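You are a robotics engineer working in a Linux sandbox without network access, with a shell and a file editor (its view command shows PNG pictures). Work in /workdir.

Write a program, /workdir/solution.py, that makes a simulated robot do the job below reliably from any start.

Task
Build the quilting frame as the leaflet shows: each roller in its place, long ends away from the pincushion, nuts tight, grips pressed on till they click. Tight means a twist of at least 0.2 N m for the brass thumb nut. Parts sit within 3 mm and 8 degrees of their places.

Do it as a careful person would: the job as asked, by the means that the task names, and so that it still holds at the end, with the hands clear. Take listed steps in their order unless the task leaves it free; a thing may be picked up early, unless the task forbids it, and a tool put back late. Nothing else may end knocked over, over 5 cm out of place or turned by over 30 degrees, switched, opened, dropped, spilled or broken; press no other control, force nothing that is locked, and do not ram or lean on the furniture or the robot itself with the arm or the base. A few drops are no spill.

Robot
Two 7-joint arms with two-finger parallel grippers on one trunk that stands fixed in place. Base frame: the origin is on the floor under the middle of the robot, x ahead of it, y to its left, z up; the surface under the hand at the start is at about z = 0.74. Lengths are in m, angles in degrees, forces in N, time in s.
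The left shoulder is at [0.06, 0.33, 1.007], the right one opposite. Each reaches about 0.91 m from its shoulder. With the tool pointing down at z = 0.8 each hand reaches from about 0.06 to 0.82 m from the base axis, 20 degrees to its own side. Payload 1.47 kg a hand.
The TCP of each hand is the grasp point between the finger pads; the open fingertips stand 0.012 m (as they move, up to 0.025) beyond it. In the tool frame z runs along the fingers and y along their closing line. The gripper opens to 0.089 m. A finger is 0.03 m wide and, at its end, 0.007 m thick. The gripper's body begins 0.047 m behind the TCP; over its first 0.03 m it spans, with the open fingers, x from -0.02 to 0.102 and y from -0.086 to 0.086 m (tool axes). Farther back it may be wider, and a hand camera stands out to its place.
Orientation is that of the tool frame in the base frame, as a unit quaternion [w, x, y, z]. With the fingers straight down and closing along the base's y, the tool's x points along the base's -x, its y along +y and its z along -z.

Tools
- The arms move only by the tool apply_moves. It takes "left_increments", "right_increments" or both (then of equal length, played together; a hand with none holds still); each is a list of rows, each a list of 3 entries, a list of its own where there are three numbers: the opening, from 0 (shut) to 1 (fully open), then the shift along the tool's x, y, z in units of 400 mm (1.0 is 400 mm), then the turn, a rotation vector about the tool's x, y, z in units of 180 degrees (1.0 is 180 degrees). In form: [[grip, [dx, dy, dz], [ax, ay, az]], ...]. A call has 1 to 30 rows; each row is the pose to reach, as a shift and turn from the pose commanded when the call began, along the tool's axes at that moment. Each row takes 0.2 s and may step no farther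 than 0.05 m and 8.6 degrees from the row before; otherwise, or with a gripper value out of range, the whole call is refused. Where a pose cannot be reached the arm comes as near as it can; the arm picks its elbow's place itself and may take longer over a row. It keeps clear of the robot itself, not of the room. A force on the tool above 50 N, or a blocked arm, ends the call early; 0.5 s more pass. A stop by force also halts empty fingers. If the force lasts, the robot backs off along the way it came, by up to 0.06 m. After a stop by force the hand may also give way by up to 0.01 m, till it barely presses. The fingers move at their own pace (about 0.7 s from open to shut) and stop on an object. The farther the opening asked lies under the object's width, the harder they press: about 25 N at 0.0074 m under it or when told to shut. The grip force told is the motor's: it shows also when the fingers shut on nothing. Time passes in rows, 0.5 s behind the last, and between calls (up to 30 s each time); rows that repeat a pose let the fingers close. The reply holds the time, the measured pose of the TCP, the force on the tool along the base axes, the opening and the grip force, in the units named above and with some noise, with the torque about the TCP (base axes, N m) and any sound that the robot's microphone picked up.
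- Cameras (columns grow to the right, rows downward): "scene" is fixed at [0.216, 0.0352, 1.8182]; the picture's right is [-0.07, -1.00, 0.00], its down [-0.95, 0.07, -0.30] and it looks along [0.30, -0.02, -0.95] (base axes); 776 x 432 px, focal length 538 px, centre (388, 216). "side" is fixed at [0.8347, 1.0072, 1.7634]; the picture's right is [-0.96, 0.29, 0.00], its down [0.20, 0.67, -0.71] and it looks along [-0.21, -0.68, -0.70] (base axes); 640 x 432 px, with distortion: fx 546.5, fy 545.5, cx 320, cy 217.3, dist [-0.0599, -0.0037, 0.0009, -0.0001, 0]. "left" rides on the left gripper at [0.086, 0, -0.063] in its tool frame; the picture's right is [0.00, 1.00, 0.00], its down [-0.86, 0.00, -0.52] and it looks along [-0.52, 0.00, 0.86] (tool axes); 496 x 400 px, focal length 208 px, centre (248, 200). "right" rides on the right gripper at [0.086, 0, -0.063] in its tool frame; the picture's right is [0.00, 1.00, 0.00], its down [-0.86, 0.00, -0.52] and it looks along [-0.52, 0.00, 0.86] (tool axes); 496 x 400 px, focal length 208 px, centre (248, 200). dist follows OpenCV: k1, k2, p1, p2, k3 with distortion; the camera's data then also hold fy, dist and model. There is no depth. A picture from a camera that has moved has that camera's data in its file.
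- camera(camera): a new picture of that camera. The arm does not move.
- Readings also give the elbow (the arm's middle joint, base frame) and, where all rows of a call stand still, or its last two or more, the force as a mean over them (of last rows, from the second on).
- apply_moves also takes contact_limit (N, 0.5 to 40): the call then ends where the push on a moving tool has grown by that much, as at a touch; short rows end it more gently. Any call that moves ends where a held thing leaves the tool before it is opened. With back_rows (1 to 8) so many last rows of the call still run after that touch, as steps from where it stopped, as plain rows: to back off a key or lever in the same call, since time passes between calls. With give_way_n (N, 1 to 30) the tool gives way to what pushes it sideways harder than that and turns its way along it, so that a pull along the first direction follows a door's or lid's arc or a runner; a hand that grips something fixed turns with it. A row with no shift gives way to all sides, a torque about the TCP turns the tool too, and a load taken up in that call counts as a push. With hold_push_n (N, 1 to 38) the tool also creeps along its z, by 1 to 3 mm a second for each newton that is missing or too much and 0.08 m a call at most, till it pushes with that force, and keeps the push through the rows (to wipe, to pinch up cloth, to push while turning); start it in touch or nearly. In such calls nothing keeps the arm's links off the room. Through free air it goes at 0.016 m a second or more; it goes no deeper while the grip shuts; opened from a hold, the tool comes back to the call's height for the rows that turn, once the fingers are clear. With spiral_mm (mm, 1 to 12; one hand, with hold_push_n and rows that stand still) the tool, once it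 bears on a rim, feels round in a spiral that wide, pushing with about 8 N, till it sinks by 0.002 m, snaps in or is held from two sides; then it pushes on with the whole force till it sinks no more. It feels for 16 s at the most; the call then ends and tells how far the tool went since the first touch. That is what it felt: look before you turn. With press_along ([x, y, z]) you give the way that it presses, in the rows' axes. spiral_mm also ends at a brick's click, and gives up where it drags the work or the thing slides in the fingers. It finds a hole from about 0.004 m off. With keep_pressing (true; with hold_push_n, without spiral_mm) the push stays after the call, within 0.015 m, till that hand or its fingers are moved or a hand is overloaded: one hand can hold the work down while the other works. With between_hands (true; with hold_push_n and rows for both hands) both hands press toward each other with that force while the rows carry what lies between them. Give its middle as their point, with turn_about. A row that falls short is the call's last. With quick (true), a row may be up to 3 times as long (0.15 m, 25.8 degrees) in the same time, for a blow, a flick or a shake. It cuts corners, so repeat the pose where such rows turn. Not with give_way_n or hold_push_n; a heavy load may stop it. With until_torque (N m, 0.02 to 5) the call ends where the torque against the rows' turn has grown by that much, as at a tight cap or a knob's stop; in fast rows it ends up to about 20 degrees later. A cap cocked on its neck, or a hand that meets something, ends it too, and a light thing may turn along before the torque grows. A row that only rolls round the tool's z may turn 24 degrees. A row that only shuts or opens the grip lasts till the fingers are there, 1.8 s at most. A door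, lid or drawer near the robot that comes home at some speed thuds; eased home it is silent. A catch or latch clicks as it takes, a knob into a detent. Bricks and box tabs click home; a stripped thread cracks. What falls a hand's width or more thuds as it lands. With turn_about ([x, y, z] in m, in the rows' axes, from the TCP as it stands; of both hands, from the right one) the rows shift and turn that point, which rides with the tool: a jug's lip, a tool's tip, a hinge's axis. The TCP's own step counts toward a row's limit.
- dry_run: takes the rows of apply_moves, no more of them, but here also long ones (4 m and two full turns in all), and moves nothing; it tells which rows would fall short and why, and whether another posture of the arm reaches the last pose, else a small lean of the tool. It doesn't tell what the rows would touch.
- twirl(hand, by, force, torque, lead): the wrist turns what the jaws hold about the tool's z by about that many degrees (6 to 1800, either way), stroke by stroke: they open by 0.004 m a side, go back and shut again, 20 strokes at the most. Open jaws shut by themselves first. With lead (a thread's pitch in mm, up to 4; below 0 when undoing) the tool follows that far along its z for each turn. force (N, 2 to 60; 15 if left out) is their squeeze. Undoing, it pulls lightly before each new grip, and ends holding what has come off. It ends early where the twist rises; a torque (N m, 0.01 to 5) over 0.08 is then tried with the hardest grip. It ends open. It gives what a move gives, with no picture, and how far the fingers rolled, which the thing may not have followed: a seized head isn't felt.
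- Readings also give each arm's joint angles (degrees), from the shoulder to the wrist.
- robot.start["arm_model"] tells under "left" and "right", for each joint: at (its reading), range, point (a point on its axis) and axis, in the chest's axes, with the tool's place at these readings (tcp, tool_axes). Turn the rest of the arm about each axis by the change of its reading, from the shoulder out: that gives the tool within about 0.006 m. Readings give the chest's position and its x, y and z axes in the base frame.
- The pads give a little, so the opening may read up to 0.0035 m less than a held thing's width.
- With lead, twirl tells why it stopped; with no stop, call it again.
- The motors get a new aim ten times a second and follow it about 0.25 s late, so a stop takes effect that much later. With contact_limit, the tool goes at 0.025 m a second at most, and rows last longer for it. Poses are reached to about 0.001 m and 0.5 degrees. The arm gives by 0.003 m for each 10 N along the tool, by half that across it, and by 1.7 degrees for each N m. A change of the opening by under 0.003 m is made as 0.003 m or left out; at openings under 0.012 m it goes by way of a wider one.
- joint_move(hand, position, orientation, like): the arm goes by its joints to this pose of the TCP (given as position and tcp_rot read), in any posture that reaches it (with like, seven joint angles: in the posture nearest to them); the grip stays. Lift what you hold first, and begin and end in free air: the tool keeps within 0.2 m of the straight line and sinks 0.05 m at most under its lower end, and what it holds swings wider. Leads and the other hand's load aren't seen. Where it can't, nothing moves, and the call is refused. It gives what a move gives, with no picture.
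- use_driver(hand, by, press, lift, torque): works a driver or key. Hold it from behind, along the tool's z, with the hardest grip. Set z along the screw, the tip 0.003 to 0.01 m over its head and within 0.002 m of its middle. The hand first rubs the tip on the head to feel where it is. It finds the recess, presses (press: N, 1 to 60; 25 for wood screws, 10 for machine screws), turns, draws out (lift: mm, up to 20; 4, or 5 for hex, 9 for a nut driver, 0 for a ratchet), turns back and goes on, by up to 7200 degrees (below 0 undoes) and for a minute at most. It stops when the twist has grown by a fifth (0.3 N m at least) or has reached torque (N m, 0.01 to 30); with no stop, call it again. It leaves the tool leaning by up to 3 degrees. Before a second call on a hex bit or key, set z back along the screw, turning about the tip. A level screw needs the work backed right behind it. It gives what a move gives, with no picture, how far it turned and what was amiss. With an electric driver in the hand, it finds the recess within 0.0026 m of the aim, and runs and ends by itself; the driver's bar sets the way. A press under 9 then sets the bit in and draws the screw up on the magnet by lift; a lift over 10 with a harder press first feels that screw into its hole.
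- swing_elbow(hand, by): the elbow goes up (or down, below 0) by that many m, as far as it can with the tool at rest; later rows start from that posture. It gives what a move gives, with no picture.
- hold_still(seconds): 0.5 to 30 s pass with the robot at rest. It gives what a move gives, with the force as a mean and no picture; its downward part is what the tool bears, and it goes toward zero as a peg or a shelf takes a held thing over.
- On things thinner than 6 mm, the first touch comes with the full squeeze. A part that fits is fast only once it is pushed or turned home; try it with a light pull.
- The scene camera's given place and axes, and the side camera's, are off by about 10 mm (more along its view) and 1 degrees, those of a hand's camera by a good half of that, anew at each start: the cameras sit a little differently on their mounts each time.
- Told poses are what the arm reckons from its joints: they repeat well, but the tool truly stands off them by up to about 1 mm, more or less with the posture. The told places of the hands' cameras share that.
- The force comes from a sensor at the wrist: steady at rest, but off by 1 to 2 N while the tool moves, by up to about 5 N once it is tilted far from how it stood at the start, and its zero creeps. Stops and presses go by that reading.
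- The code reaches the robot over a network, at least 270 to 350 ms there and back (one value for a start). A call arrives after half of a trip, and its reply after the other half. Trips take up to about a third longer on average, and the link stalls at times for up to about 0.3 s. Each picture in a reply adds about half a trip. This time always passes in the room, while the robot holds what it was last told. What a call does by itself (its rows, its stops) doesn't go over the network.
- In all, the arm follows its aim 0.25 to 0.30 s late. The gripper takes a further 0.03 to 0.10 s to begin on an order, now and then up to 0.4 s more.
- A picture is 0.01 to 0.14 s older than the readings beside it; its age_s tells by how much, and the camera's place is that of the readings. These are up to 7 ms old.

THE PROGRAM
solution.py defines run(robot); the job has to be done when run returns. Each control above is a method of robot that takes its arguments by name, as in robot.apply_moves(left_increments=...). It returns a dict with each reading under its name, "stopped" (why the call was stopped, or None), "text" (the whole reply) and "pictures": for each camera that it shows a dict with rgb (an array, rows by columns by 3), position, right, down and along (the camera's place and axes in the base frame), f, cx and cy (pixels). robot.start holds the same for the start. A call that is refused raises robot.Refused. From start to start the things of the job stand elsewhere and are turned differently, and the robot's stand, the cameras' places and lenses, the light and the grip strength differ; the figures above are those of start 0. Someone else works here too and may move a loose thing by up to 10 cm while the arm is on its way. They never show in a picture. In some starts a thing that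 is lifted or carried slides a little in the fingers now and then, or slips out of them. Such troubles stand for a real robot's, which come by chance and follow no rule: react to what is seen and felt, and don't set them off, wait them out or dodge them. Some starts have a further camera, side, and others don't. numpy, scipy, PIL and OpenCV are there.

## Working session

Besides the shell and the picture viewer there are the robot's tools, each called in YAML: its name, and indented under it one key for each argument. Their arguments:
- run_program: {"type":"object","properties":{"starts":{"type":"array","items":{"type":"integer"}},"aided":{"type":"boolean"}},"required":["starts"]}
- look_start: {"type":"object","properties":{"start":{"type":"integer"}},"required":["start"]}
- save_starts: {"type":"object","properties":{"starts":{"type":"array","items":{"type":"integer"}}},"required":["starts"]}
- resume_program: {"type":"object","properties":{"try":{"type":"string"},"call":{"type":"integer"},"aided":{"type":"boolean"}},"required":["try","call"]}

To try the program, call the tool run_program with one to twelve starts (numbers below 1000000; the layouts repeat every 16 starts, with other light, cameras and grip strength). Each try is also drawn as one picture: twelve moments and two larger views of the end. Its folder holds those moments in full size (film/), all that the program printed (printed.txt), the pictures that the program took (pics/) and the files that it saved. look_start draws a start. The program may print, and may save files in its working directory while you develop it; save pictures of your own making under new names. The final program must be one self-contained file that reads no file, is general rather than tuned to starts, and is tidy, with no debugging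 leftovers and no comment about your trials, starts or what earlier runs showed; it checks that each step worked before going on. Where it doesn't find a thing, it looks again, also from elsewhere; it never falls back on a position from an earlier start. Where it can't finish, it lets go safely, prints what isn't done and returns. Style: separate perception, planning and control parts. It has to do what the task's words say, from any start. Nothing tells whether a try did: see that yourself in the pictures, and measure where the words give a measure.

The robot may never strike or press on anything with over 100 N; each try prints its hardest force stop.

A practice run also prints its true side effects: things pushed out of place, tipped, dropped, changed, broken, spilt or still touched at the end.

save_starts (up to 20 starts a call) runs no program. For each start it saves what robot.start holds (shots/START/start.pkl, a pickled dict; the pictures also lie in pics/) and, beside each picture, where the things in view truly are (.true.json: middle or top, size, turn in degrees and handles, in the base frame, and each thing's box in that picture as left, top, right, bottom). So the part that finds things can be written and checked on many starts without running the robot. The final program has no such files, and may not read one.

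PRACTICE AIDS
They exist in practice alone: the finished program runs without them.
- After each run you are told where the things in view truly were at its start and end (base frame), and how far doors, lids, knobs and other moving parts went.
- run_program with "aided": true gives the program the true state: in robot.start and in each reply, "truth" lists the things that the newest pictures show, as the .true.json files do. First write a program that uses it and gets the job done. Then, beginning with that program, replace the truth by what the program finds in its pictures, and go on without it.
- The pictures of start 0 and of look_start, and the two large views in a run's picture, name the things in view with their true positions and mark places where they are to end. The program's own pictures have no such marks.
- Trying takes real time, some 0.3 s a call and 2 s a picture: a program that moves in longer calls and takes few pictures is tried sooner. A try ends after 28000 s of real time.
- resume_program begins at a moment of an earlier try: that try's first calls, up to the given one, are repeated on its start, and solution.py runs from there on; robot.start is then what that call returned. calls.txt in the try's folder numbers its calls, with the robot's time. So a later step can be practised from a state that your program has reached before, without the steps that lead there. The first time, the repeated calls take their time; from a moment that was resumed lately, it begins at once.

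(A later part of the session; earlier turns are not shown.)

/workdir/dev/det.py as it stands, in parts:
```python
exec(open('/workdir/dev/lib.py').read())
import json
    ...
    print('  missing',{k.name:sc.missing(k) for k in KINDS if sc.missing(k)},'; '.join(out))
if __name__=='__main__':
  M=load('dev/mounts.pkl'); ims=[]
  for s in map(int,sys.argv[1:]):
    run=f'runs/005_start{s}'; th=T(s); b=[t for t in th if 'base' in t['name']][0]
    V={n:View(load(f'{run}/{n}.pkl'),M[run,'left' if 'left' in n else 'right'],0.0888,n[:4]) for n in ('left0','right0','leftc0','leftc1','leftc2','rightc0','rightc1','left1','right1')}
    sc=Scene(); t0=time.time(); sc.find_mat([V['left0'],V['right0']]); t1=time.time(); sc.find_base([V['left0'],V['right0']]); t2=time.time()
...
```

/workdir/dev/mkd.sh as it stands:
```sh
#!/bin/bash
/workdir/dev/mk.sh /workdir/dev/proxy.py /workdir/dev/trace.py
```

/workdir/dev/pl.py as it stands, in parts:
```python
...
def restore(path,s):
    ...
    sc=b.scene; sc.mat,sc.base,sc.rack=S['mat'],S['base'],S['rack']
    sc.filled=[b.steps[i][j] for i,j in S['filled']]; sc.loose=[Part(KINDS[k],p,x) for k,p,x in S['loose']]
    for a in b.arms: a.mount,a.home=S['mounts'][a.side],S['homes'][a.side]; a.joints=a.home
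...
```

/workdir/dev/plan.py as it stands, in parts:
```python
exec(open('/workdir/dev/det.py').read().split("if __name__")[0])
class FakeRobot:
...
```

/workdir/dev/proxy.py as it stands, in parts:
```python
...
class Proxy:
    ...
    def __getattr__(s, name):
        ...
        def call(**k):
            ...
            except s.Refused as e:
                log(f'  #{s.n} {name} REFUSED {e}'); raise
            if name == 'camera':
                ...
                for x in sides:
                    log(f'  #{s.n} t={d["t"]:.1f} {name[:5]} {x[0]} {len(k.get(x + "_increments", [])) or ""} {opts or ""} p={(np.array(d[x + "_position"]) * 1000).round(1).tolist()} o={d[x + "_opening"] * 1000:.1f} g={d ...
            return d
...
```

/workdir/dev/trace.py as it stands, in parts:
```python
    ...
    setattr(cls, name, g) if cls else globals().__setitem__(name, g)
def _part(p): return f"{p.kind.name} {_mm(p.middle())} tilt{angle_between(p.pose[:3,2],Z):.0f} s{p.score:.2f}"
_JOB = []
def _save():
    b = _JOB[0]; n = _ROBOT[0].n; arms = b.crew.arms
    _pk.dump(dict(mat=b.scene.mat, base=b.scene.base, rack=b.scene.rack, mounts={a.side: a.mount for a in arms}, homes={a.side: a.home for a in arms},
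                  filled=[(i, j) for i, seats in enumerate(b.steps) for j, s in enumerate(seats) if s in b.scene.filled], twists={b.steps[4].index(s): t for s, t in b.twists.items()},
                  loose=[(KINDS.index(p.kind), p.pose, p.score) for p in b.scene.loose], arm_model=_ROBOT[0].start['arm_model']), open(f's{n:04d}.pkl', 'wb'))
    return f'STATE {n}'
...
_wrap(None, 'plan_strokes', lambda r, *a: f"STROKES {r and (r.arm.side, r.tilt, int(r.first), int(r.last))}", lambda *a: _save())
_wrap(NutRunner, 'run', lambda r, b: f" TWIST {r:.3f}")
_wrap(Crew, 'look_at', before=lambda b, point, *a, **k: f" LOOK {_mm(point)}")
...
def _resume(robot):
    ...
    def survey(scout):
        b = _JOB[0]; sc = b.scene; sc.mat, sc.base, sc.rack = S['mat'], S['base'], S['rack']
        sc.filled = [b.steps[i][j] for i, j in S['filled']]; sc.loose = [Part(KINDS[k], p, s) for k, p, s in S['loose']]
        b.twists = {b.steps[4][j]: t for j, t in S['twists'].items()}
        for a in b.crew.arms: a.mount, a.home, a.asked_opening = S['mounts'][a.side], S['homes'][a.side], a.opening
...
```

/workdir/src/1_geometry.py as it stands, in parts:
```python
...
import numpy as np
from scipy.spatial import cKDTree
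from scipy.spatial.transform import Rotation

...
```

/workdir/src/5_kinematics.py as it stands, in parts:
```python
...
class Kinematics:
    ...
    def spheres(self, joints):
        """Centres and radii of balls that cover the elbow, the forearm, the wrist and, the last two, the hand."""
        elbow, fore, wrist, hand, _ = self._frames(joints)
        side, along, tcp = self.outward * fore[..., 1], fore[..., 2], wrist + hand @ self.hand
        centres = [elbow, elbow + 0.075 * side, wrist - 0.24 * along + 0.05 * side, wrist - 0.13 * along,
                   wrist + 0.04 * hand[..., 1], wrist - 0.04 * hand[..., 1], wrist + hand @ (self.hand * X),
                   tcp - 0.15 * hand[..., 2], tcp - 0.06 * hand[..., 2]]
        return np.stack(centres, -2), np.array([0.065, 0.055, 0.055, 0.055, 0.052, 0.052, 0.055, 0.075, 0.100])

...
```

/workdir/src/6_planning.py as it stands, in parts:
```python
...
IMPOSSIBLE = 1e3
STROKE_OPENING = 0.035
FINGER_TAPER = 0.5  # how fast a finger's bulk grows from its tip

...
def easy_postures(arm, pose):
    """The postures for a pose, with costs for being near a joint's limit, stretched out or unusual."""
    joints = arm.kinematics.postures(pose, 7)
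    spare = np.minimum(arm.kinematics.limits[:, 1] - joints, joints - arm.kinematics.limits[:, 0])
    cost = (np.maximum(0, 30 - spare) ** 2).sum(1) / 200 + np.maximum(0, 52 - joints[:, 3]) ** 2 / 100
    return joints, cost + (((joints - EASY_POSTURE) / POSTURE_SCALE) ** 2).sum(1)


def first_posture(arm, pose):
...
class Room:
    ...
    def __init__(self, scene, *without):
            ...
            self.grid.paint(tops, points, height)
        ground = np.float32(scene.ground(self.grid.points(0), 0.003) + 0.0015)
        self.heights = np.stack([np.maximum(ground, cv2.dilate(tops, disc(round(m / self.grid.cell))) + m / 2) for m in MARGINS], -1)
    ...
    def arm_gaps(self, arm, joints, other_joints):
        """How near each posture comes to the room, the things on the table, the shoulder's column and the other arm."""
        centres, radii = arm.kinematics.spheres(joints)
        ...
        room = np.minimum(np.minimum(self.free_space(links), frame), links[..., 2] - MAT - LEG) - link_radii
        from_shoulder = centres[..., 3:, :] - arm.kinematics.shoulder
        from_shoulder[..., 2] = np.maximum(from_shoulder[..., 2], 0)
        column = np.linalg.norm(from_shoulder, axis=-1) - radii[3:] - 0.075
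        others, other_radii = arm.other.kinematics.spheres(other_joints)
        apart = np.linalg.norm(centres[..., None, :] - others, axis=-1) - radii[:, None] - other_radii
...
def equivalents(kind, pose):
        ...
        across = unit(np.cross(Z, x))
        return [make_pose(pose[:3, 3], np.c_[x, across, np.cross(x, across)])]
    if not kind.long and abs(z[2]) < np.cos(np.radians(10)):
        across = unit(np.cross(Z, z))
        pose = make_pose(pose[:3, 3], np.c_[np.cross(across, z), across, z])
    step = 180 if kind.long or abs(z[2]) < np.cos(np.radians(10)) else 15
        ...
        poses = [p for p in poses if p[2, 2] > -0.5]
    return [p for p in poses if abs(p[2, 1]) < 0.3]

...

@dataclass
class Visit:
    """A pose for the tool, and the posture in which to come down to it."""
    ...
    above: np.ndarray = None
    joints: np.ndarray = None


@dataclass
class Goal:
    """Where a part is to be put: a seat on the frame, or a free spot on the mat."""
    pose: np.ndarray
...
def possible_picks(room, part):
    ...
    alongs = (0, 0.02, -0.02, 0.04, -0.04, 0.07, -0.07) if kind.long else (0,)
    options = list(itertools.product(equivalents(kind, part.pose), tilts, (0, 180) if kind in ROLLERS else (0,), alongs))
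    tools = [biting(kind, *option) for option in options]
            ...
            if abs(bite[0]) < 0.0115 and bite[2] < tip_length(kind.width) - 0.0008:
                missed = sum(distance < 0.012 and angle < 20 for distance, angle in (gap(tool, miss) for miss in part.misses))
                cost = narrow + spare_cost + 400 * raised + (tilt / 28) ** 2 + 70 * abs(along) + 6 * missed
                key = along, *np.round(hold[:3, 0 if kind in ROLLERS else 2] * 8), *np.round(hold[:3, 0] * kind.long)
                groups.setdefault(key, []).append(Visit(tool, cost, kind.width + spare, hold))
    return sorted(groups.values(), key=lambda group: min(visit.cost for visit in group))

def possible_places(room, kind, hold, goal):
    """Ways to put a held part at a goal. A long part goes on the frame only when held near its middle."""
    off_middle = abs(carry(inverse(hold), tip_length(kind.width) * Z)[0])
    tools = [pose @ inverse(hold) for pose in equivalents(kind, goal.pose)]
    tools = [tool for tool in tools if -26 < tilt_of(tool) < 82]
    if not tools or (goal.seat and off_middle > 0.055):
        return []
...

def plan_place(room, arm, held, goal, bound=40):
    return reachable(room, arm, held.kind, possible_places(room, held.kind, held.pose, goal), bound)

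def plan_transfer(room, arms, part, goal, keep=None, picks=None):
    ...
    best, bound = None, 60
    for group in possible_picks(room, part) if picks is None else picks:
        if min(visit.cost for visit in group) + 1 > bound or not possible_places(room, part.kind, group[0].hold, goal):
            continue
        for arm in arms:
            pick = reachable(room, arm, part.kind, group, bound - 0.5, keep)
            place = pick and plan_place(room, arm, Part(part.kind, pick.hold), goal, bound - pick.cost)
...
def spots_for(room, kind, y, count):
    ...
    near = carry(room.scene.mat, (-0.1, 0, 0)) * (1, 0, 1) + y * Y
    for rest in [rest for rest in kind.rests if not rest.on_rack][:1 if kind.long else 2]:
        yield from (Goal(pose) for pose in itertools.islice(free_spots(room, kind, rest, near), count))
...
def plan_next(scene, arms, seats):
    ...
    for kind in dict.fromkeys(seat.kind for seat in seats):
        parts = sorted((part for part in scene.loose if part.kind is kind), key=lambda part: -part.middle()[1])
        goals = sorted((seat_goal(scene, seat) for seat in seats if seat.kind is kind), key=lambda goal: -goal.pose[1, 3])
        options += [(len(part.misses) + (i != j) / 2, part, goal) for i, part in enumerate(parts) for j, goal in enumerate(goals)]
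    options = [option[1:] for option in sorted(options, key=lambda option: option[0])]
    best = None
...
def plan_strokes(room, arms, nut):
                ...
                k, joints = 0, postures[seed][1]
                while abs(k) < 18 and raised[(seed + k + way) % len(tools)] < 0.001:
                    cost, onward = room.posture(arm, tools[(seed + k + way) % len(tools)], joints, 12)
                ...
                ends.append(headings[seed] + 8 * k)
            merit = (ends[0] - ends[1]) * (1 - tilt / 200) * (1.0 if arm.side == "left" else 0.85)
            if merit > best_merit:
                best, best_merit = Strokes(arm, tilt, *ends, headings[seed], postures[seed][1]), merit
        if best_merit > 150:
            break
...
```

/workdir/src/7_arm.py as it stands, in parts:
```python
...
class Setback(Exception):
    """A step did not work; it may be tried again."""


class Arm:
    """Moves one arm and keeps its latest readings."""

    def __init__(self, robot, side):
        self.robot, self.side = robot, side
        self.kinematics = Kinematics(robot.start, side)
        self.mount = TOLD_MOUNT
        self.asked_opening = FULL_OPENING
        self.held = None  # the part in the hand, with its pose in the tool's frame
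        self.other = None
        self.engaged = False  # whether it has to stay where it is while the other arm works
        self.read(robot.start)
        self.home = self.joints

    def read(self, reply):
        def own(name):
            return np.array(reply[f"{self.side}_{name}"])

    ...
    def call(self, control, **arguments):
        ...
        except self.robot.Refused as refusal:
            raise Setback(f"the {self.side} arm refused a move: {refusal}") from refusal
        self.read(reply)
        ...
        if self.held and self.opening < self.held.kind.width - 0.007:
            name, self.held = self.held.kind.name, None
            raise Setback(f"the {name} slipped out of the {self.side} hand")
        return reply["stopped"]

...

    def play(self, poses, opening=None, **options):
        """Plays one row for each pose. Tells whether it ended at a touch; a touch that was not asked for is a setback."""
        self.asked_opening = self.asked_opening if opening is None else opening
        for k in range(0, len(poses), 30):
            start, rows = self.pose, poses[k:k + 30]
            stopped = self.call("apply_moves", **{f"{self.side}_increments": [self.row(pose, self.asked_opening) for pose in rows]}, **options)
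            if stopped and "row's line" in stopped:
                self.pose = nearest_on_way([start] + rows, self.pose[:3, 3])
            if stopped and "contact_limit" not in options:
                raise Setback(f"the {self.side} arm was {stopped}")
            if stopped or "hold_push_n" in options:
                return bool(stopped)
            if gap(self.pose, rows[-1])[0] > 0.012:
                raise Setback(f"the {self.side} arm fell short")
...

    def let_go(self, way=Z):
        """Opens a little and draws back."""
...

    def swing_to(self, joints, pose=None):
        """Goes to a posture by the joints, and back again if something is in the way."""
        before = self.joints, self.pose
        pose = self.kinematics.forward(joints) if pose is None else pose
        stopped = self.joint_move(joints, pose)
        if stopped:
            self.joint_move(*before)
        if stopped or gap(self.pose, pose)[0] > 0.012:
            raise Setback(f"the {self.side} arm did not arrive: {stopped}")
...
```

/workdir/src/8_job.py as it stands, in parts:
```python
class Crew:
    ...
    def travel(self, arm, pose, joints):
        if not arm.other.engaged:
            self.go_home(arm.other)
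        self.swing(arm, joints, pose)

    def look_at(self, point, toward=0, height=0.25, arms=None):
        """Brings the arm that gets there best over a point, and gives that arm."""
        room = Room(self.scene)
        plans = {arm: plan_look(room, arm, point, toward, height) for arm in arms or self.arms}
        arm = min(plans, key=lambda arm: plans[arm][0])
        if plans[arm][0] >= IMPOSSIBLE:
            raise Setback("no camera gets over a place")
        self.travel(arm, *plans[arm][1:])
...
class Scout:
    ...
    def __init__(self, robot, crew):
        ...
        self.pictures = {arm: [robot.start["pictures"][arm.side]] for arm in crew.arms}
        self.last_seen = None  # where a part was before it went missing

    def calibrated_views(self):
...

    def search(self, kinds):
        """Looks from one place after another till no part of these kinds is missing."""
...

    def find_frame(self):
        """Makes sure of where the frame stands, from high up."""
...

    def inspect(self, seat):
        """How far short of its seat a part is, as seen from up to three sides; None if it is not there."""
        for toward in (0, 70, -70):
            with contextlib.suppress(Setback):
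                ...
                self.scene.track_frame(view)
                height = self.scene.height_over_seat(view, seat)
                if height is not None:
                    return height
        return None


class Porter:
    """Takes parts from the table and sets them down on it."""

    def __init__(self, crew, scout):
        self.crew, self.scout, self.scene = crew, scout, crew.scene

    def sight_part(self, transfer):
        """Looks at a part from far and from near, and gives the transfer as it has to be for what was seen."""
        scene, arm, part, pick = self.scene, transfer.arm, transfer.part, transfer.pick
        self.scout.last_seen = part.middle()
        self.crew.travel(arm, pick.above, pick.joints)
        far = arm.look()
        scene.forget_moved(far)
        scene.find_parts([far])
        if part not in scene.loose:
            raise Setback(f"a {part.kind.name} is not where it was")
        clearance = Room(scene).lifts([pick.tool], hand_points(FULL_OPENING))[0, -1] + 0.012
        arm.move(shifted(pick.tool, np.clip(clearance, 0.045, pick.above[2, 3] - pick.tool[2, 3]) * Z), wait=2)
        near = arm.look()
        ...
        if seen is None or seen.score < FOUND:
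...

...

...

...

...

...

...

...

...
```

```bash
cd /workdir; cat > /tmp/e2.py <<'EOF'
exec(open('/workdir/dev/ed.py').read())
sub('src/1_geometry.py',[("from scipy.spatial import cKDTree\n","from scipy.spatial import KDTree\n")])
sub('src/5_kinematics.py',[
('''"""Centres and radii of balls that cover the elbow, the forearm, the wrist and, the last two, the hand."""''',
 '''"""Centres and radii of balls that cover the arm from the shoulder out; the last two are the hand."""'''),
('''        centres = [elbow, elbow + 0.075 * side, wrist - 0.24 * along + 0.05 * side, wrist - 0.13 * along,
                   wrist + 0.04 * hand[..., 1], wrist - 0.04 * hand[..., 1], wrist + hand @ (self.hand * X),
                   tcp - 0.15 * hand[..., 2], tcp - 0.06 * hand[..., 2]]
        return np.stack(centres, -2), np.array([0.065, 0.055,''','''        centres = [(self.shoulder + elbow) / 2, elbow, elbow + 0.075 * side, wrist - 0.24 * along + 0.05 * side,
                   wrist - 0.13 * along, wrist + 0.04 * hand[..., 1], wrist - 0.04 * hand[..., 1],
                   wrist + hand @ (self.hand * X), tcp - 0.15 * hand[..., 2], tcp - 0.06 * hand[..., 2]]
        return np.stack(centres, -2), np.array([0.070, 0.065, 0.055,'''),
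])
sub('src/6_planning.py',[
("scene.ground(self.grid.points(0), 0.003)","scene.ground(self.grid.points(0), 0.006)"),
("the things on the table, the shoulder's column and the other arm.","the things on the table, the shoulders' columns and the other arm."),
('''        from_shoulder = centres[..., 3:, :] - arm.kinematics.shoulder
        from_shoulder[..., 2] = np.maximum(from_shoulder[..., 2], 0)
        column = np.linalg.norm(from_shoulder, axis=-1) - radii[3:] - 0.075
''','''        from_shoulders = centres[..., 4:, None, :] - np.array([arm.kinematics.shoulder, arm.other.kinematics.shoulder])
        from_shoulders[..., 2] = np.maximum(from_shoulders[..., 2], 0)
        column = np.linalg.norm(from_shoulders, axis=-1).min(-1) - radii[4:] - 0.085
'''),
('''    cost = (np.maximum(0, 30 - spare) ** 2).sum(1) / 200 + np.maximum(0, 52 - joints[:, 3]) ** 2 / 100
''','''    cost = (np.maximum(0, 30 - spare) ** 2).sum(1) / 200 + np.maximum(0, 52 - joints[:, 3]) ** 2 / 100
    for refused in arm.refused:
        cost += 12 * (np.abs(joints - refused).max(1) < 30)
'''),
("with costs for being near a joint's limit, stretched out or unusual.","with costs for being near a joint's limit, stretched out, unusual or refused before."),
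('''        return [make_pose(pose[:3, 3], np.c_[x, across, np.cross(x, across)])]
''','''        return [make_pose(pose[:3, 3], np.c_[x, across, np.cross(x, across)])]
    if kind.fallen:
        return [pose]
'''),
("if abs(p[2, 1]) < 0.3]","if abs(p[2, 1]) < 0.5]"),
('''@dataclass
class Visit:''','''def plan_lift(room, tool, load, opening):
    """Poses that take a load up. Where there is room they first take it away from the table's edge."""
    above, mat = travel_pose(tool, load), room.scene.mat
    inward = max(0, 0.06 - MAT_HALF[0] - carry(inverse(mat) @ tool, load.mean(0))[0]) * mat[:3, 0]
    points = np.float32(np.r_[hand_points(opening), load])
    for height in np.arange(0.02, above[2, 3] - tool[2, 3], 0.02) if norm(inward) > 0.01 else ():
        way = [shifted(tool, height * Z), shifted(tool, (height + 0.01) * Z + inward), shifted(above, inward)]
        if room.lifts([between(*way[:2], share) for share in np.linspace(0, 1, 10)], points)[:, -1].max() < 0:
            return way
    return [above]


@dataclass
class Visit:'''),
('''    joints: np.ndarray = None


@dataclass
class Goal''','''    joints: np.ndarray = None
    onward: "Visit" = None  # at a handover, the other hand's visit


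@dataclass
class Goal'''),
("(0, 180) if kind in ROLLERS else (0,), alongs))","(0, 180) if kind in ROLLERS or kind.fallen else (0,), alongs))"),
("for miss in part.misses))","for miss in room.scene.misses))"),
("append(Visit(tool, cost, kind.width + spare, hold))","append(Visit(tool, cost, kind.width + spare, hold, raised))"),
('''    off_middle = abs(carry(inverse(hold), tip_length(kind.width) * Z)[0])
    tools = [pose''','''    tools = [pose'''),
("(goal.seat and off_middle > 0.055)","(goal.seat and abs(held_at(kind, hold)) > 0.05)"),
('''def possible_places(room''','''def held_at(kind, hold):
    """How far along a part the fingers are."""
    return carry(inverse(hold), tip_length(kind.width) * Z)[0]


def possible_places(room'''),
('''def plan_place(room, arm, held, goal, bound=40):
    return''','''def plan_handover(room, arm, held, bound):
    """Where to hold out a fallen part so that the other hand can take it the right way up, or None."""
    (kind, frame), other, best = held.kind.fallen, arm.other, None
    in_hand, at = held.pose @ frame, held_at(held.kind, held.pose)
    own_hand = KDTree(carry(inverse(in_hand), hand_points(held.kind.width + 0.02)))
    takings = [biting(kind, np.eye(4), 0, toward, at + side * 0.055) for side in (1, -1) for toward in (0, 180) if side * at < 0.01]
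    takings = [taking for taking in takings if own_hand.query(carry(taking, hand_points(HANDOVER_OPENING)), distance_upper_bound=0.01)[0].min() > 0.008]
    for (x, z), lean, yaw in itertools.product(((0.44, 0.99), (0.38, 1.02), (0.50, 1.02)), (45, 90), (0, 180)):
        pose = make_pose((x, 0, z), turn(X, lean * arm.kinematics.outward) @ turn(Z, yaw))
        tool = pose @ inverse(in_hand)
        cost, joints = room.posture(arm, tool) if tool[2, 2] < 0.1 and tool[1, 2] * arm.kinematics.outward < 0 else (IMPOSSIBLE, None)
        for taking in takings if cost < bound else ():
            near_cost, near = room.posture(other, pose @ taking)
            above = pose @ taking @ make_pose(-HANDOVER_STAND_OFF * Z)
            far_cost, far = room.posture(other, above, near, 40)
            if cost + max(near_cost, far_cost) < bound:
                bound = cost + max(near_cost, far_cost)
                onward = Visit(pose @ taking, bound, HANDOVER_OPENING, inverse(taking), 0, above, far)
                best = Visit(tool, bound, held.kind.width + 0.02, held.pose, 0, tool, joints, onward)
    return best


def needs_righting(kind, goal):
    return bool(kind.fallen and goal.seat)


def plan_place(room, arm, held, goal, bound=40):
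    if needs_righting(held.kind, goal):
        return plan_handover(room, arm, held, bound)
    return'''),
('''        if min(visit.cost for visit in group) + 1 > bound or not possible_places(room, part.kind, group[0].hold, goal):
            continue
        for arm in arms:
''','''        placeable = needs_righting(part.kind, goal) or possible_places(room, part.kind, group[0].hold, goal)
        for arm in arms if placeable else ():
'''),
('''    for group in possible_picks(room, part) if picks is None else picks:
''','''    for group in possible_picks(room, part) if picks is None else picks:
        if min(visit.cost for visit in group) + 1 > bound:
            break
'''),
("    for rest in [rest for rest in kind.rests if not rest.on_rack]","    for rest in [rest for rest in kind.rests if not rest.lift]"),
("if part.kind is kind), key=lambda part: -part.middle()[1])","if part.kind.upright is kind), key=lambda part: -part.middle()[1])"),
('''        options += [(len(part.misses) + (i != j) / 2, part, goal) for i, part in enumerate(parts) for j, goal in enumerate(goals)]
''','''        for (i, part), (j, goal) in itertools.product(enumerate(parts), enumerate(goals)):
            misses = sum(norm(miss[:3, 3] - part.middle()) < 0.04 for miss in scene.misses)
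            options.append((misses + (i != j) / 2, part, goal))
'''),
('''STROKE_OPENING = 0.035
''','''STROKE_OPENING, HANDOVER_OPENING, HANDOVER_STAND_OFF = 0.035, 0.050, 0.15
'''),
('''                while abs(k) < 18 and raised''','''                while abs(k) < 21 and raised'''),
('''            merit = (ends[0] - ends[1]) * (1 - tilt / 200)''','''            first = min(ends[0], max(headings[seed] + LONGEST_STROKE / 2, ends[1] + LONGEST_STROKE))
            ends = first, max(ends[1], first - LONGEST_STROKE)
            merit = (ends[0] - ends[1]) * (1 - tilt / 200)'''),
('''        if best_merit > 150:''','''        if best_merit > 110:'''),
('''FINGER_TAPER =''','''LONGEST_STROKE = 168
FINGER_TAPER ='''),
])
sub('src/7_arm.py',[
('''    """A step did not work; it may be tried again."""
''','''    """A step did not work; it may be tried again."""
    gravity = 1  # how much of the patience with a step it uses up


class Refusal(Setback):
    """The robot would not make a move."""


class Slip(Setback):
    """A part has left the hand at a point."""

    def __init__(self, message, point):
        super().__init__(message)
        self.point = point


class Impasse(Setback):
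    """No part for a step can be found and taken."""
    gravity = 4
'''),
('''        self.read(robot.start)
''','''        self.refused = []  # postures that the robot would not go to
        self.read(robot.start)
'''),
('''raise Setback(f"the {self.side} arm refused a move''','''raise Refusal(f"the {self.side} arm refused a move'''),
('''            name, self.held = self.held.kind.name, None
            raise Setback(f"the {name} slipped out of the {self.side} hand")
''','''            lost, self.held = self.held, None
            raise Slip(f"the {lost.kind.name} slipped out of the {self.side} hand", carry(self.pose, lost.middle()))
'''),
('''    def play(self, poses, opening=None, **options):
        """Plays one row for each pose. Tells whether it ended at a touch; a touch that was not asked for is a setback."""
''','''    def send(self, poses, **options):
        return self.call("apply_moves", **{f"{self.side}_increments": [self.row(pose, self.asked_opening) for pose in poses]}, **options)

    def play(self, poses, opening=None, **options):
        """Plays one row for each pose. Tells whether it ended at a touch or a twist; any other stop is a setback."""
'''),
('''            stopped = self.call("apply_moves", **{f"{self.side}_increments": [self.row(pose, self.asked_opening) for pose in rows]}, **options)
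''','''            stopped = self.send(rows, **options)
'''),
('''            if stopped and "contact_limit" not in options:
''','''            if stopped and "contact_limit" not in options and not ("until_torque" in options and "torque" in stopped):
'''),
('''            if stopped or "hold_push_n" in options:
                return bool(stopped)
''','''            if stopped:
                return True
'''),
('''    def let_go(self, way=Z):''','''    def press(self, way, force):
        """Pushes against a way with a force and takes the push back again. Tells whether something clicked."""
        idle = self.force
        self.send([self.pose] * 15, hold_push_n=force, press_along=(self.pose[:3, :3].T @ -way).tolist())
        clicked = "snap" in self.heard or "click" in self.heard
        for _ in range(6):
            push = (self.force - idle) @ way
            if push > 2:
                self.send([shifted(self.pose, 0.0007 * push * share * way) for share in (0.33, 0.67, 1, 1)])
        return clicked

    def let_go(self, way=Z):'''),
('''    def swing_to(self, joints, pose=None):
        """Goes to a posture by the joints, and back again if something is in the way."""
        before = self.joints, self.pose
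        pose = self.kinematics.forward(joints) if pose is None else pose
        stopped = self.joint_move(joints, pose)
''','''    def swing_to(self, joints, pose=None, halvings=2):
        """Goes to a posture by the joints, in shorter swings if need be, and back again if something is in the way."""
        before = self.joints, self.pose
        pose = self.kinematics.forward(joints) if pose is None else pose
        try:
            stopped = self.joint_move(joints, pose)
        except Refusal:
            if not halvings:
                raise
            self.swing_to((self.joints + joints) / 2, None, halvings - 1)
            return self.swing_to(joints, pose, halvings - 1)
'''),
])
sub('src/8_job.py',[
('''            self.go_home(arm.other)
        self.swing(arm, joints, pose)
''','''            self.go_home(arm.other)
        with contextlib.suppress(Refusal):
            return self.swing(arm, joints, pose)
        try:
            self.go_home(arm)
            self.swing(arm, joints, pose)
        except Refusal:
            arm.refused.append(joints)
            raise
'''),
('''        self.last_seen = None  # where a part was before it went missing
''','''        self.angles = itertools.cycle((0, 50, -50, 20, 85, -25, -85))  # headings to look from
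'''),
])
between('src/8_job.py','    def search(self, kinds)','    def find_frame','''    def search(self, kinds, everywhere):
        """Looks where a part was last seen, or all over the table, till no part of these kinds is missing."""
        scene, views = self.scene, []
        start = scene.mat[:3, 3] if scene.last_seen is None else scene.last_seen
        spots = [carry(scene.mat, (x, y, 0)) for x in (-0.15, 0.04) for y in (0.38, 0.13, -0.13, -0.38)]
        spots = sorted(spots, key=lambda spot: norm(spot - start)) * everywhere
        for point in [start] * 2 * (scene.last_seen is not None) + spots:
            if all(scene.missing(kind) <= 0 for kind in kinds):
                break
            with contextlib.suppress(Setback):
                views = [self.crew.look_at(point * (1, 1, 0) + MAT * Z, next(self.angles)).look()] + views[:2]
                scene.track_frame(views[0])
                scene.forget_moved(views[0])
                scene.find_parts(views)
                if CHEEKS in kinds and scene.missing(CHEEKS) > 0:
                    scene.find_by_outline(views[0], CHEEKS)
        scene.last_seen = None

''')
between('src/8_job.py','class Porter:','def search_pattern','''class Porter:
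    """Takes parts from the table and sets them down on it."""

    def __init__(self, crew):
        self.crew, self.scene = crew, crew.scene

    def sight_part(self, transfer):
        """Looks at a part from far and from near, and gives the transfer as it has to be for what was seen."""
        scene, arm, part, pick = self.scene, transfer.arm, transfer.part, transfer.pick
        self.crew.travel(arm, pick.above, pick.joints)
        far = arm.look()
        scene.forget_moved(far)
        scene.find_parts([far])
        if part not in scene.loose:
            raise Setback(f"a {part.kind.name} is not where it was")
        clearance = Room(scene).lifts([pick.tool], hand_points(FULL_OPENING))[0, -1] + 0.012
        arm.move(shifted(pick.tool, np.clip(clearance, 0.045, pick.above[2, 3] - pick.tool[2, 3]) * Z), wait=2)
        others = [other for other in scene.loose if other is not part]
        seen = Examination(scene, [arm.look(), far], part.kind.upright, part.middle(), others).best(heading(part.pose[:3, 0]), part)
        if seen is None or seen.score < STILL_THERE:
            scene.loose.remove(part)
            raise Setback(f"a {part.kind.name} is not where it was")
        part.kind, part.pose = seen.kind, seen.pose
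        transfer = plan_transfer(Room(scene, part), [arm], part, transfer.goal, keep=pick.tool)
        if transfer is None or np.any(np.greater(gap(transfer.pick.tool, pick.tool), (0.025, 25))):
            raise Setback(f"a {part.kind.name} lies otherwise than it seemed")
        return transfer

    @staticmethod
    def close_on(arm, kind, opening):
        """Shuts the fingers, and opens them again if what they find is not as wide as the part."""
        arm.set_opening(0)
        found = abs(arm.opening - kind.width + 0.001) < 0.004
        if not found:
            arm.set_opening(max(opening, arm.opening + 0.006))
        return found

    def grasp(self, transfer):
        """Comes down round a part and closes on it. A touch does no harm if the pads are deep enough by then."""
        arm, part, pick = transfer.arm, transfer.part, transfer.pick
        arm.move(make_pose((*pick.tool[:2, 3], arm.pose[2, 3]), pick.tool[:3, :3]), opening=pick.opening, wait=2)
        if arm.move(pick.tool, step=0.005, contact_limit=4):
            if arm.pose[2, 3] - pick.tool[2, 3] > max(0.003, part.kind.depth - pick.raised - 0.001):
                raise Setback(f"the hand met something over a {part.kind.name}")
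            arm.shift(0.001 * Z)
        hold = inverse(arm.pose) @ pick.tool @ pick.hold
        hold[1, 3] = 0
        self.scene.loose.remove(part)
        if not self.close_on(arm, part.kind, pick.opening):
            raise Setback(f"the hand did not close on a {part.kind.name}")
        arm.held = Part(part.kind, hold)

    def take(self, transfer):
        """Takes a part and lifts it. Gives the visit with which it is to be put at its goal."""
        arm, self.scene.last_seen = transfer.arm, transfer.part.middle()
        try:
            transfer = self.sight_part(transfer)
            self.grasp(transfer)
        except Setback:
            self.scene.misses.append(transfer.pick.tool)
            raise
        arm.move(shifted(arm.pose, 0.008 * Z), *plan_lift(Room(self.scene), arm.pose, arm.load_points(), arm.opening))
        return transfer.place

    def set_down(self, arm, goal, place):
        """Puts the held part on a free spot of the mat."""
        kind = arm.held.kind
        self.crew.travel(arm, place.above, place.joints)
        view = arm.look()
        arm.held.pose = held_pose(view, arm.held)
        self.scene.forget_moved(view, arm.held)
        tool = aligned(arm.pose, arm.held, goal.pose)
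        arm.move(shifted(tool, 0.05 * Z))
        if arm.move(shifted(tool, (place.raised - 0.001) * Z), step=0.005, contact_limit=3) and arm.pose[2, 3] > tool[2, 3] + 0.008:
            self.scene.misses.append(tool)
            raise Setback(f"the spot for a {kind.name} is not free")
        self.scene.loose.append(Part(kind, goal.pose))
        arm.let_go()

    def put_away(self, arm):
        """Sets the held part down on a free spot that is easy to get at."""
        room = Room(self.scene)
        plans = ((goal, plan_place(room, arm, arm.held, goal)) for goal in spots_for(room, arm.held.kind, arm.pose[1, 3], 16))
        plans = list(itertools.islice((plan for plan in plans if plan[1]), 4))
        if not plans:
            raise Setback(f"there is no free spot for a {arm.held.kind.name}")
        self.set_down(arm, *min(plans, key=lambda plan: plan[1].cost))

    def hand_over(self, arm, giving):
        """Holds a fallen part out to the other hand, which takes it the right way up and sets it down."""
        other, taking, (kind, frame) = arm.other, giving.onward, arm.held.kind.fallen
        self.crew.travel(arm, giving.tool, giving.joints)
        arm.engaged = True
        self.crew.travel(other, taking.above, taking.joints)
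        arm.held.pose = held_pose(arm.look(), arm.held)
        pose = arm.pose @ arm.held.pose @ frame
        tool = shifted(taking.tool, carry(pose, (held_at(kind, taking.hold), 0, 0)) - carry(taking.tool @ taking.hold, (held_at(kind, taking.hold), 0, 0)))
        other.move(tool @ make_pose(-0.04 * Z), opening=taking.opening)
        if other.move(tool, step=0.005, contact_limit=4) or not self.close_on(other, kind, taking.opening):
            other.move(taking.above)
            raise Setback(f"the {kind.name} was not handed over")
        other.held, arm.held, arm.engaged = Part(kind, inverse(other.pose) @ pose), None, False
        arm.set_opening(giving.opening)
        arm.shift(-HANDOVER_STAND_OFF * arm.pose[:3, 2])
        self.put_away(other)


''')
between('src/8_job.py','    def aim(self, arm, seat)','    @staticmethod\n    def feel_in','''    def aim(self, arm, seat):
        """Sees the held part and its seat in one picture, and gives the tool's pose with the part on the seat."""
        view = arm.look()
        arm.held.pose = held_pose(view, arm.held)
        hiding = [(seat.kind.shape, view.tool @ arm.held.pose)]
        if not self.scene.track_frame(view, hiding):
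            raise FrameLost("the base is not where it was")
        return aligned(arm.pose, arm.held, self.scene.locate(view, seat, hiding))

''')
sub('src/7_arm.py',[('''class Impasse(Setback):''','''class FrameLost(Setback):
    """The frame does not show where it was."""


class Impasse(Setback):''')])
sub('src/8_job.py',[
("self.feel_in(arm, tool, Z, seat.entry, seat.entry, search_pattern(0.0025, 1.5, 21))","self.feel_in(arm, tool, Z, seat.entry, seat.entry - 0.002, search_pattern(0.0025, 1.5, 13))"),
('''            try:
                for force in (22, 28, 33):
                    arm.play([arm.pose] * 15, hold_push_n=force, press_along=(arm.pose[:3, :3].T @ -way).tolist())
                    if "snap" in arm.heard or "click" in arm.heard:
                        break
                else:
                    print("A grip was pressed on without a click being heard.")
                arm.shift(0.00045 * force * way, step=0.002)
            finally:
                arm.let_go(way)
''','''            try:
                if not any(arm.press(way, force) for force in (22, 28, 33)):
                    print("A grip was pressed on without a click being heard.")
            finally:
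                arm.let_go(way)
'''),
])
between('src/8_job.py','    def put_on(self, arm','class Job:','''    def plan(self, arm, seat):
        place = plan_place(Room(self.scene), arm, arm.held, seat_goal(self.scene, seat))
        if place is None:
            raise Setback(f"the {seat.kind.name} cannot be put on as it is held")
        return place

    def bring(self, arm, seat, place, way):
        """Takes the held part over its seat and aims. If either has shifted, the hand comes to it anew."""
        for _ in range(3):
            self.crew.travel(arm, place.above, place.joints)
            arm.move(first_look(place.tool, arm.held, way), step=0.005, wait=3, contact_limit=4)
            try:
                tool = self.aim(arm, seat)
                if np.all(np.less(gap(tool, place.tool), (0.02, 8))):
                    return tool
            except FrameLost:
                self.scout.find_frame()
            place = self.plan(arm, seat)
        raise Setback(f"the {seat.kind.name} does not line up with its seat")

    def check(self, arm, seat):
        """Sees that a part is on its seat. One that hangs above it counts as loose again."""
        scene, allowed = self.scene, 0.015 if seat.kind is NUTS else 0.005
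        view = arm.look()
        scene.track_frame(view, [(seat.kind.shape, scene.base @ seat.pose)])
        height = scene.height_over_seat(view, seat)
        if height is None or height > allowed:
            height = self.scout.inspect(seat, allowed)
        if height is None:
            scene.last_seen = carry(scene.base, seat.pose[:3, 3])
            raise Setback(f"the {seat.kind.name} is not on its seat")
        if height > allowed and seat.kind is not GRIPS:
            scene.loose.append(Part(seat.kind, shifted(scene.base @ seat.pose, height * Z)))
            raise Setback(f"the {seat.kind.name} hangs above its seat")
        scene.filled.append(seat)

    def fit(self, arm, seat, place):
        """Puts the held part on its seat, with a fresh look and plan after a setback, and checks that it is there."""
        for _ in range(2):
            way = self.scene.base[:3, :3] @ seat.pose[:3, 2]
            tool = self.bring(arm, seat, place, way)
            try:
                self.press_on(arm, seat, tool, way) if seat.kind is GRIPS else self.lower_on(arm, seat, tool)
            except Setback as setback:
                print(f"Setback: {setback}.")
                self.crew.come_clear()
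            if not arm.held:
                return self.check(arm, seat)
            place = self.plan(arm, seat)
        raise Setback(f"the {seat.kind.name} has to be taken anew")


class NutRunner:
    """Runs a nut down its stud, stroke by stroke, till it bears the twist that is asked for."""
    PITCH, TIGHT, MOST_TURNS = 0.001, 0.22, 9

    def __init__(self, crew, seat):
        self.crew, self.scene, self.seat = crew, crew.scene, seat
        self.nut = self.seat_point() + NUT_START * Z
        self.strokes = plan_strokes(Room(self.scene, seat), crew.arms, self.seat_point())
        if self.strokes is None:
            raise Setback("no hand can turn a nut")
        self.arm, self.toward = self.strokes.arm, self.strokes.middle

    def seat_point(self):
        return carry(self.scene.base, self.seat.pose[:3, 3])

    def pose(self, toward, rise=0.0):
        return shifted(stroke_pose(self.nut, toward, self.strokes.tilt), rise * Z)

    def swivel(self, end, opening, pause, rise=0.0, lead=0.0, **options):
        """Waits so many rows for the fingers, and then turns about the stud. Tells whether a twist ended the turn."""
        start, step = self.toward, 20 if self.strokes.tilt == 0 else 12
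        headings = np.linspace(start, end, 2 + int(abs(end - start) / step))
        rows = [self.pose(toward, rise + lead * (toward - start) / 360) for toward in headings]
        stopped = self.arm.play(rows[:1] * pause + rows[1:], opening, quick=True, **options)
        self.toward = end + wrap(heading(np.cross(self.arm.pose[:3, 1], -Z)) - end)
        return stopped

    def swivel_back(self, rise=0.0, height_spread=0.002):
        """Turns the open hand back to where a stroke begins, and sees the nut from both ends of the way."""
        self.swivel(self.toward, STROKE_OPENING, 3, rise)
        views = [self.arm.look()]
        self.swivel(self.strokes.first, STROKE_OPENING, 0, rise)
        self.arm.play([self.arm.pose] * 2)
        self.nut = locate_nut(views + [self.arm.look()], self.nut, height_spread)

    def approach(self):
        """Brings the open fingers down round the nut."""
        arm, strokes, rise = self.arm, self.strokes, 0.022
        above = travel_pose(self.pose(self.toward))
        cost, joints = Room(self.scene).posture(arm, above, strokes.joints, 30)
        self.crew.travel(arm, above, joints if cost < IMPOSSIBLE else strokes.joints)
        arm.move(self.pose(self.toward, rise), opening=STROKE_OPENING, wait=2)
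        if not self.scene.track_frame(arm.look()):
            raise FrameLost("the base is not where it was")
        self.nut = self.seat_point() + NUT_START * Z
        self.swivel(max(strokes.last, strokes.first - 90), STROKE_OPENING, 0, rise)
        self.swivel_back(rise, 0.004)
        self.nut[2] = min(self.nut[2], self.seat_point()[2] + NUT_START)
        arm.move(self.pose(self.toward, rise))
        if arm.move(self.pose(self.toward), step=0.005, contact_limit=4) and gap(arm.pose, self.pose(self.toward))[0] > 0.003:
            raise Setback("the hand met something at a nut")

    def run_down(self):
        """Turns till the twist ends a stroke with the nut down on the bar. Every few strokes it looks where the nut is."""
        first, last, lowest = self.strokes.first, self.strokes.last, self.seat_point()[2]
        for count in range(int(self.MOST_TURNS * 360 / (first - last))):
            twisted = self.swivel(last, 0, 3, lead=self.PITCH, until_torque=self.TIGHT)
            self.nut[2] = max(self.nut[2] - self.PITCH * (first - self.toward) / 360, lowest - 0.001)
            if count % 4 and not twisted:
                self.swivel(first, STROKE_OPENING, 2)
                continue
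            self.swivel_back()
            if twisted and self.nut[2] < lowest + 0.0025:
                return
        raise Setback("a nut does not come tight")

    def run(self):
        """Does the nut up. A last stroke, in which the pads slip, gives it all the twist that they can."""
        self.approach()
        self.run_down()
        self.swivel(max(self.strokes.last, self.toward - 70), 0, 4)
        self.swivel(self.toward, STROKE_OPENING, 4)
        self.arm.shift(0.03 * Z, step=0.01, wait=2)
        self.scene.track_frame(self.arm.look())


''')
sub('src/8_job.py',[
('''    def inspect(self, seat):
        """How far short of its seat a part is, as seen from up to three sides; None if it is not there."""
        for toward''','''    def inspect(self, seat, allowed):
        """How far short of its seat a part is at the least, as seen from up to three sides; None if it is not there."""
        heights = []
        for toward'''),
('''                height = self.scene.height_over_seat(view, seat)
                if height is not None:
                    return height
        return None
''','''                height = self.scene.height_over_seat(view, seat)
                heights += [] if height is None else [height]
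            if heights and min(heights) <= allowed:
                break
        return min(heights, default=None)
''')])
between('src/8_job.py','class Job:','def run(robot)','''class Job:
    """Does the steps of the leaflet in their order."""

    def __init__(self, robot):
        self.scene, self.steps = Scene(), leaflet_steps()
        self.crew = Crew(robot, self.scene)
        self.scout = Scout(robot, self.crew)
        self.porter, self.fitter = Porter(self.crew), Fitter(self.crew, self.scout)
        self.tight = []  # the seats of the nuts that are done up

    def open_seats(self, seats):
        return [seat for seat in seats if seat not in self.scene.filled]

    def persist(self, action, done, patience):
        """Repeats an action till something is done, and tells whether it is."""
        setback = None
        while patience > 0 and not done():
            try:
                if setback:
                    self.recover(setback)
                setback = None
                action()
            except Setback as trouble:
                print(f"Setback: {trouble}.")
                setback, patience = trouble, patience - trouble.gravity
        return done()

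    def recover(self, setback):
        """Frees and empties the hands, and makes sure of what a setback has put in doubt."""
        if isinstance(setback, Slip):
            self.scene.last_seen = setback.point
        self.empty_hands()
        if isinstance(setback, FrameLost):
            self.scout.find_frame()

    def empty_hands(self):
        self.crew.come_clear()
        for arm in self.crew.arms:
            if arm.held:
                self.porter.put_away(arm)

    def next_transfer(self, seats):
        """Plans the next transfer, and looks for parts as far as it has to. What cannot be taken is looked at afresh."""
        scene, kinds = self.scene, {seat.kind for seat in seats}
        for everywhere in (False, True):
            self.scout.search(kinds, everywhere)
            transfer = plan_next(scene, self.crew.arms, seats)
            if transfer:
                return transfer
            scene.loose = [part for part in scene.loose if part.kind.upright not in kinds]
        raise Impasse(f"no {seats[0].kind.name} can be taken")

    def move_a_part(self, seats):
        """Takes one part to one of these seats, or to a spot from which it can get there."""
        transfer = self.next_transfer(self.open_seats(seats))
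        arm, goal, place = transfer.arm, transfer.goal, self.porter.take(transfer)
        if place.onward:
            self.porter.hand_over(arm, place)
        elif goal.seat:
            self.fitter.fit(arm, goal.seat, place)
        else:
            self.porter.set_down(arm, goal, place)

    def do_up(self, seat):
        NutRunner(self.crew, seat).run()
        self.tight.append(seat)

    def build(self):
        self.scout.survey()
        for seats in self.steps:
            if not self.persist(functools.partial(self.move_a_part, seats), lambda: not self.open_seats(seats), 10 + 2 * len(seats)):
                return
            for seat in seats if seats[0].kind is NUTS else ():
                if not self.persist(functools.partial(self.do_up, seat), lambda: seat in self.tight, 3):
                    self.crew.come_clear()

    def withdraw(self):
        """Lets go safely and takes the hands away."""
        if self.scene.base is not None:
            self.persist(self.empty_hands, lambda: not any(arm.held for arm in self.crew.arms), 3)
            for arm in self.crew.arms:
                with contextlib.suppress(Setback):
                    arm.loosen()
                    self.crew.go_home(arm)

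    def undone(self):
        seats = [seat for seats in self.steps for seat in seats]
        lacking = [f"a {seat.kind.name} is not on" for seat in self.open_seats(seats)]
        return lacking + ["a nut is not tight" for seat in seats if seat.kind is NUTS and seat not in self.tight]


''')
sub('src/8_job.py',[('''    except Setback:
        print("The job cannot be finished.")
''','''    except Setback as setback:
        print(f"The job cannot go on: {setback}.")
''')])
sub('dev/trace.py',[
("twists={b.steps[4].index(s): t for s, t in b.twists.items()}","tight=[b.steps[4].index(s) for s in b.tight]"),
("loose=[(KINDS.index(p.kind), p.pose, p.score) for p in b.scene.loose]","loose=[(KINDS.index(p.kind.upright), p.pose, p.score, _roll(p.kind)) for p in b.scene.loose]"),
("_JOB = []\n","_JOB = []\ndef _roll(k): return round(norm(turn_vector(k.fallen[1][:3, :3]))) if k.fallen else 0\n"),
('''_wrap(NutRunner, 'run', lambda r, b: f" TWIST {r:.3f}")''','''_wrap(NutRunner, 'run', lambda r, b: f" TIGHT" + _truth('nut', b.nut + 0.0075 * Z))
_wrap(Examination, 'best', lambda r, e, yaw, known=None: f"  EXAM {e.kind.name} at {_mm(e.point)} -> {r and _part(r)}" + (_truth(e.kind.name.split()[-1], r.middle()) if r else ''))
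_wrap(Porter, 'hand_over', before=lambda b, arm, g: f"HANDOVER {arm.side} {_mm(g.tool[:3,3])} c{g.cost:.1f}")
_wrap(Porter, 'put_away', before=lambda b, arm: f"PUT AWAY {arm.side} {arm.held.kind.name}")'''),
('''f"{p.kind.name} {_mm(p.middle())}''','''f"{p.kind.name}{_roll(p.kind) or ''} {_mm(p.middle())}'''),
("[Part(KINDS[k], p, s) for k, p, s in S['loose']]","[Part(fallen_over(KINDS[k], r), p, s) for k, p, s, r in S['loose']]"),
("b.twists = {b.steps[4][j]: t for j, t in S['twists'].items()}","b.tight = [b.steps[4][j] for j in S['tight']]"),
])
sub('dev/pl.py',[("[Part(KINDS[k],p,x) for k,p,x in S['loose']]","[Part(fallen_over(KINDS[k],(r+[0])[0]),p,x) for k,p,x,*r in S['loose']]")])
sub('dev/proxy.py',[("log(f'  #{s.n} {name} REFUSED {e}'); raise","log(f'  #{s.n} {name} REFUSED {e}', np.round(k.get('like', [])).tolist(), np.round(k.get('position', []), 3).tolist()); raise"),
("'STOP ' + str(d['stopped']) if d['stopped'] else '', extra)","'STOP ' + str(d['stopped']) if d['stopped'] else '', extra, np.round(d[x + '_joint angles']).astype(int).tolist() if name == 'joint_move' else '')")])
EOF
python /tmp/e2.py && dev/mkd.sh && time python dev/det.py 1 3 4 5 7 8 10 13
```

```text
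1 mat [-0.061 -0.009] -0.1 base [-0.001 -0.   ] -0.1 [0.1 0.3 6.2]
  missing {} 
3 mat [-0.059 -0.011] 0.2 base [ 0.    -0.001] -0.0 [0.1 0.3 6.4]
  missing {} 
4 mat [-0.061 -0.01 ] 0.1 base [-0. -0.] 0.0 [0.1 0.3 6.1]
  missing {} 
5 mat [-0.059 -0.009] -0.0 base [0.002 0.   ] -0.0 [0.1 0.3 7. ]
  missing {'nut': 1} 
7 mat [-0.058 -0.011] -0.1 base [ 0.002 -0.002] -0.1 [0.1 0.3 6.4]
  missing {} leg s0.70 e[ 2. -1.  2.] tilt 83/90
8 mat [-0.059 -0.012] -0.0 base [ 0.001 -0.003] -0.0 [0.1 0.3 6.3]
  missing {} grip? s0.67 [ 0.32  -0.126  0.755] tilt 95
10 mat [-0.059 -0.01 ] -0.1 base [ 0.001 -0.   ] -0.2 [0.1 0.3 6.2]
  missing {} 
13 mat [-0.07  -0.046] -0.1 base [ 0.    -0.001] 0.2 [0.1 0.3 6.5]
  missing {} bar s0.75 e[-0.  1. -1.] tilt 0/180
real	0m55.048s
user	0m54.173s
sys	0m0.474s
```

```bash
cd /workdir; cat > /tmp/t5.py <<'EOF'
import sys
src=open('/workdir/dev/det.py').read().split("if __name__")[0]
if sys.argv[1]=='old': src=src.replace("exec(open('/workdir/dev/lib.py').read())","exec(open('/workdir/dev/lib.py').read().replace('/workdir/src/','/workdir/bak/src_018/'))")
exec(src)
s=5;M=load('dev/mounts.pkl');run=f'runs/005_start{s}'
V={n:View(load(f'{run}/{n}.pkl'),M[run,'left' if 'left' in n else 'right'],0.0888,n[:4]) for n in ('left0','right0','leftc0','leftc1','leftc2','rightc0','rightc1','left1','right1')}
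sc=Scene(); sc.find_mat([V['left0'],V['right0']]); sc.find_base([V['left0'],V['right0']]); sc.find_parts(list(V.values()))
print([(p.middle().round(3).tolist(),round(p.score,2),round(angle_between(p.pose[:3,2],Z))) for p in sc.loose if p.kind is NUTS])
print([(t['centre'],t['tilt']) for t in T(5) if 'nut' in t['name']])
EOF
python /tmp/t5.py old; python /tmp/t5.py new; grep -n "SURVEY" runs/018*/log.txt; grep -n "CHOOSE nut" runs/018_start21/log.txt | head -5
```

```text
[([0.315, 0.116, 0.747], np.float64(0.87), 0), ([0.378, 0.217, 0.753], np.float64(0.86), 0), ([0.317, 0.274, 0.752], np.float64(0.68), 90)]
[([0.316, 0.276, 0.753], 90), ([0.377, 0.218, 0.753], 0), ([0.314, 0.115, 0.747], 0)]
[([0.315, 0.116, 0.747], np.float64(0.87), 0), ([0.378, 0.217, 0.753], np.float64(0.86), 0), ([0.317, 0.274, 0.752], np.float64(0.68), 90)]
[([0.316, 0.276, 0.753], 90), ([0.377, 0.218, 0.753], 0), ([0.314, 0.115, 0.747], 0)]
runs/018_start16/log.txt:24:SURVEY base [607.0, 163.1, 745.9] -85.6 missing {} cpu7.4
runs/018_start17/log.txt:24:SURVEY base [559.1, 86.7, 747.0] -90.0 missing {'cheek': 1} cpu7.9
runs/018_start19/log.txt:24:SURVEY base [658.3, 87.9, 747.9] -89.9 missing {'nut': 1} cpu8.4
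runs/018_start20/log.txt:24:SURVEY base [706.5, 136.7, 747.8] -90.0 missing {} cpu7.3
runs/018_start21/log.txt:24:SURVEY base [557.6, 89.4, 746.6] -90.1 missing {} cpu7.9
runs/018_start24/log.txt:23:SURVEY base [557.7, 37.1, 748.1] -90.0 missing {'cheek': 1} cpu7.4
runs/018_start27/log.txt:24:SURVEY base [557.1, 37.2, 746.8] -90.0 missing {} cpu7.4
runs/018_start29/log.txt:24:SURVEY base [670.5, 77.1, 747.2] -87.4 missing {} cpu7.2
358:CHOOSE nut [378.1, 218.9, 753.4] tilt0 s0.83 seat[-80.0, -78.2] right h60 t0 c0.8 up0.0 > h45 t-0 c0.5 up0.0 
386:CHOOSE nut [313.2, 115.6, 747.5] tilt0 s0.84 seat[140.0, -78.2] right h15 t-0 c0.8 up0.0 > h-60 t0 c0.2 up0.0 
413:CHOOSE nut [361.4, 53.8, 753.5] tilt0 s0.76 seat[140.0, 78.2] right h45 t0 c0.7 up0.0 > h45 t0 c0.3 up0.0 
440:CHOOSE nut [317.4, 276.0, 752.7] tilt90 s0.76 seat[-80.0, 78.2] right h0 t70 c11.1 up0.0 > h-165 t-20 c2.1 up5.0 
447:CHOOSE nut [317.4, 276.0, 752.7] tilt90 s0.76 seat[-80.0, 78.2] left h-180 t-19 c10.2 up0.0 > h-0 t71 c7.5 up5.9 
```

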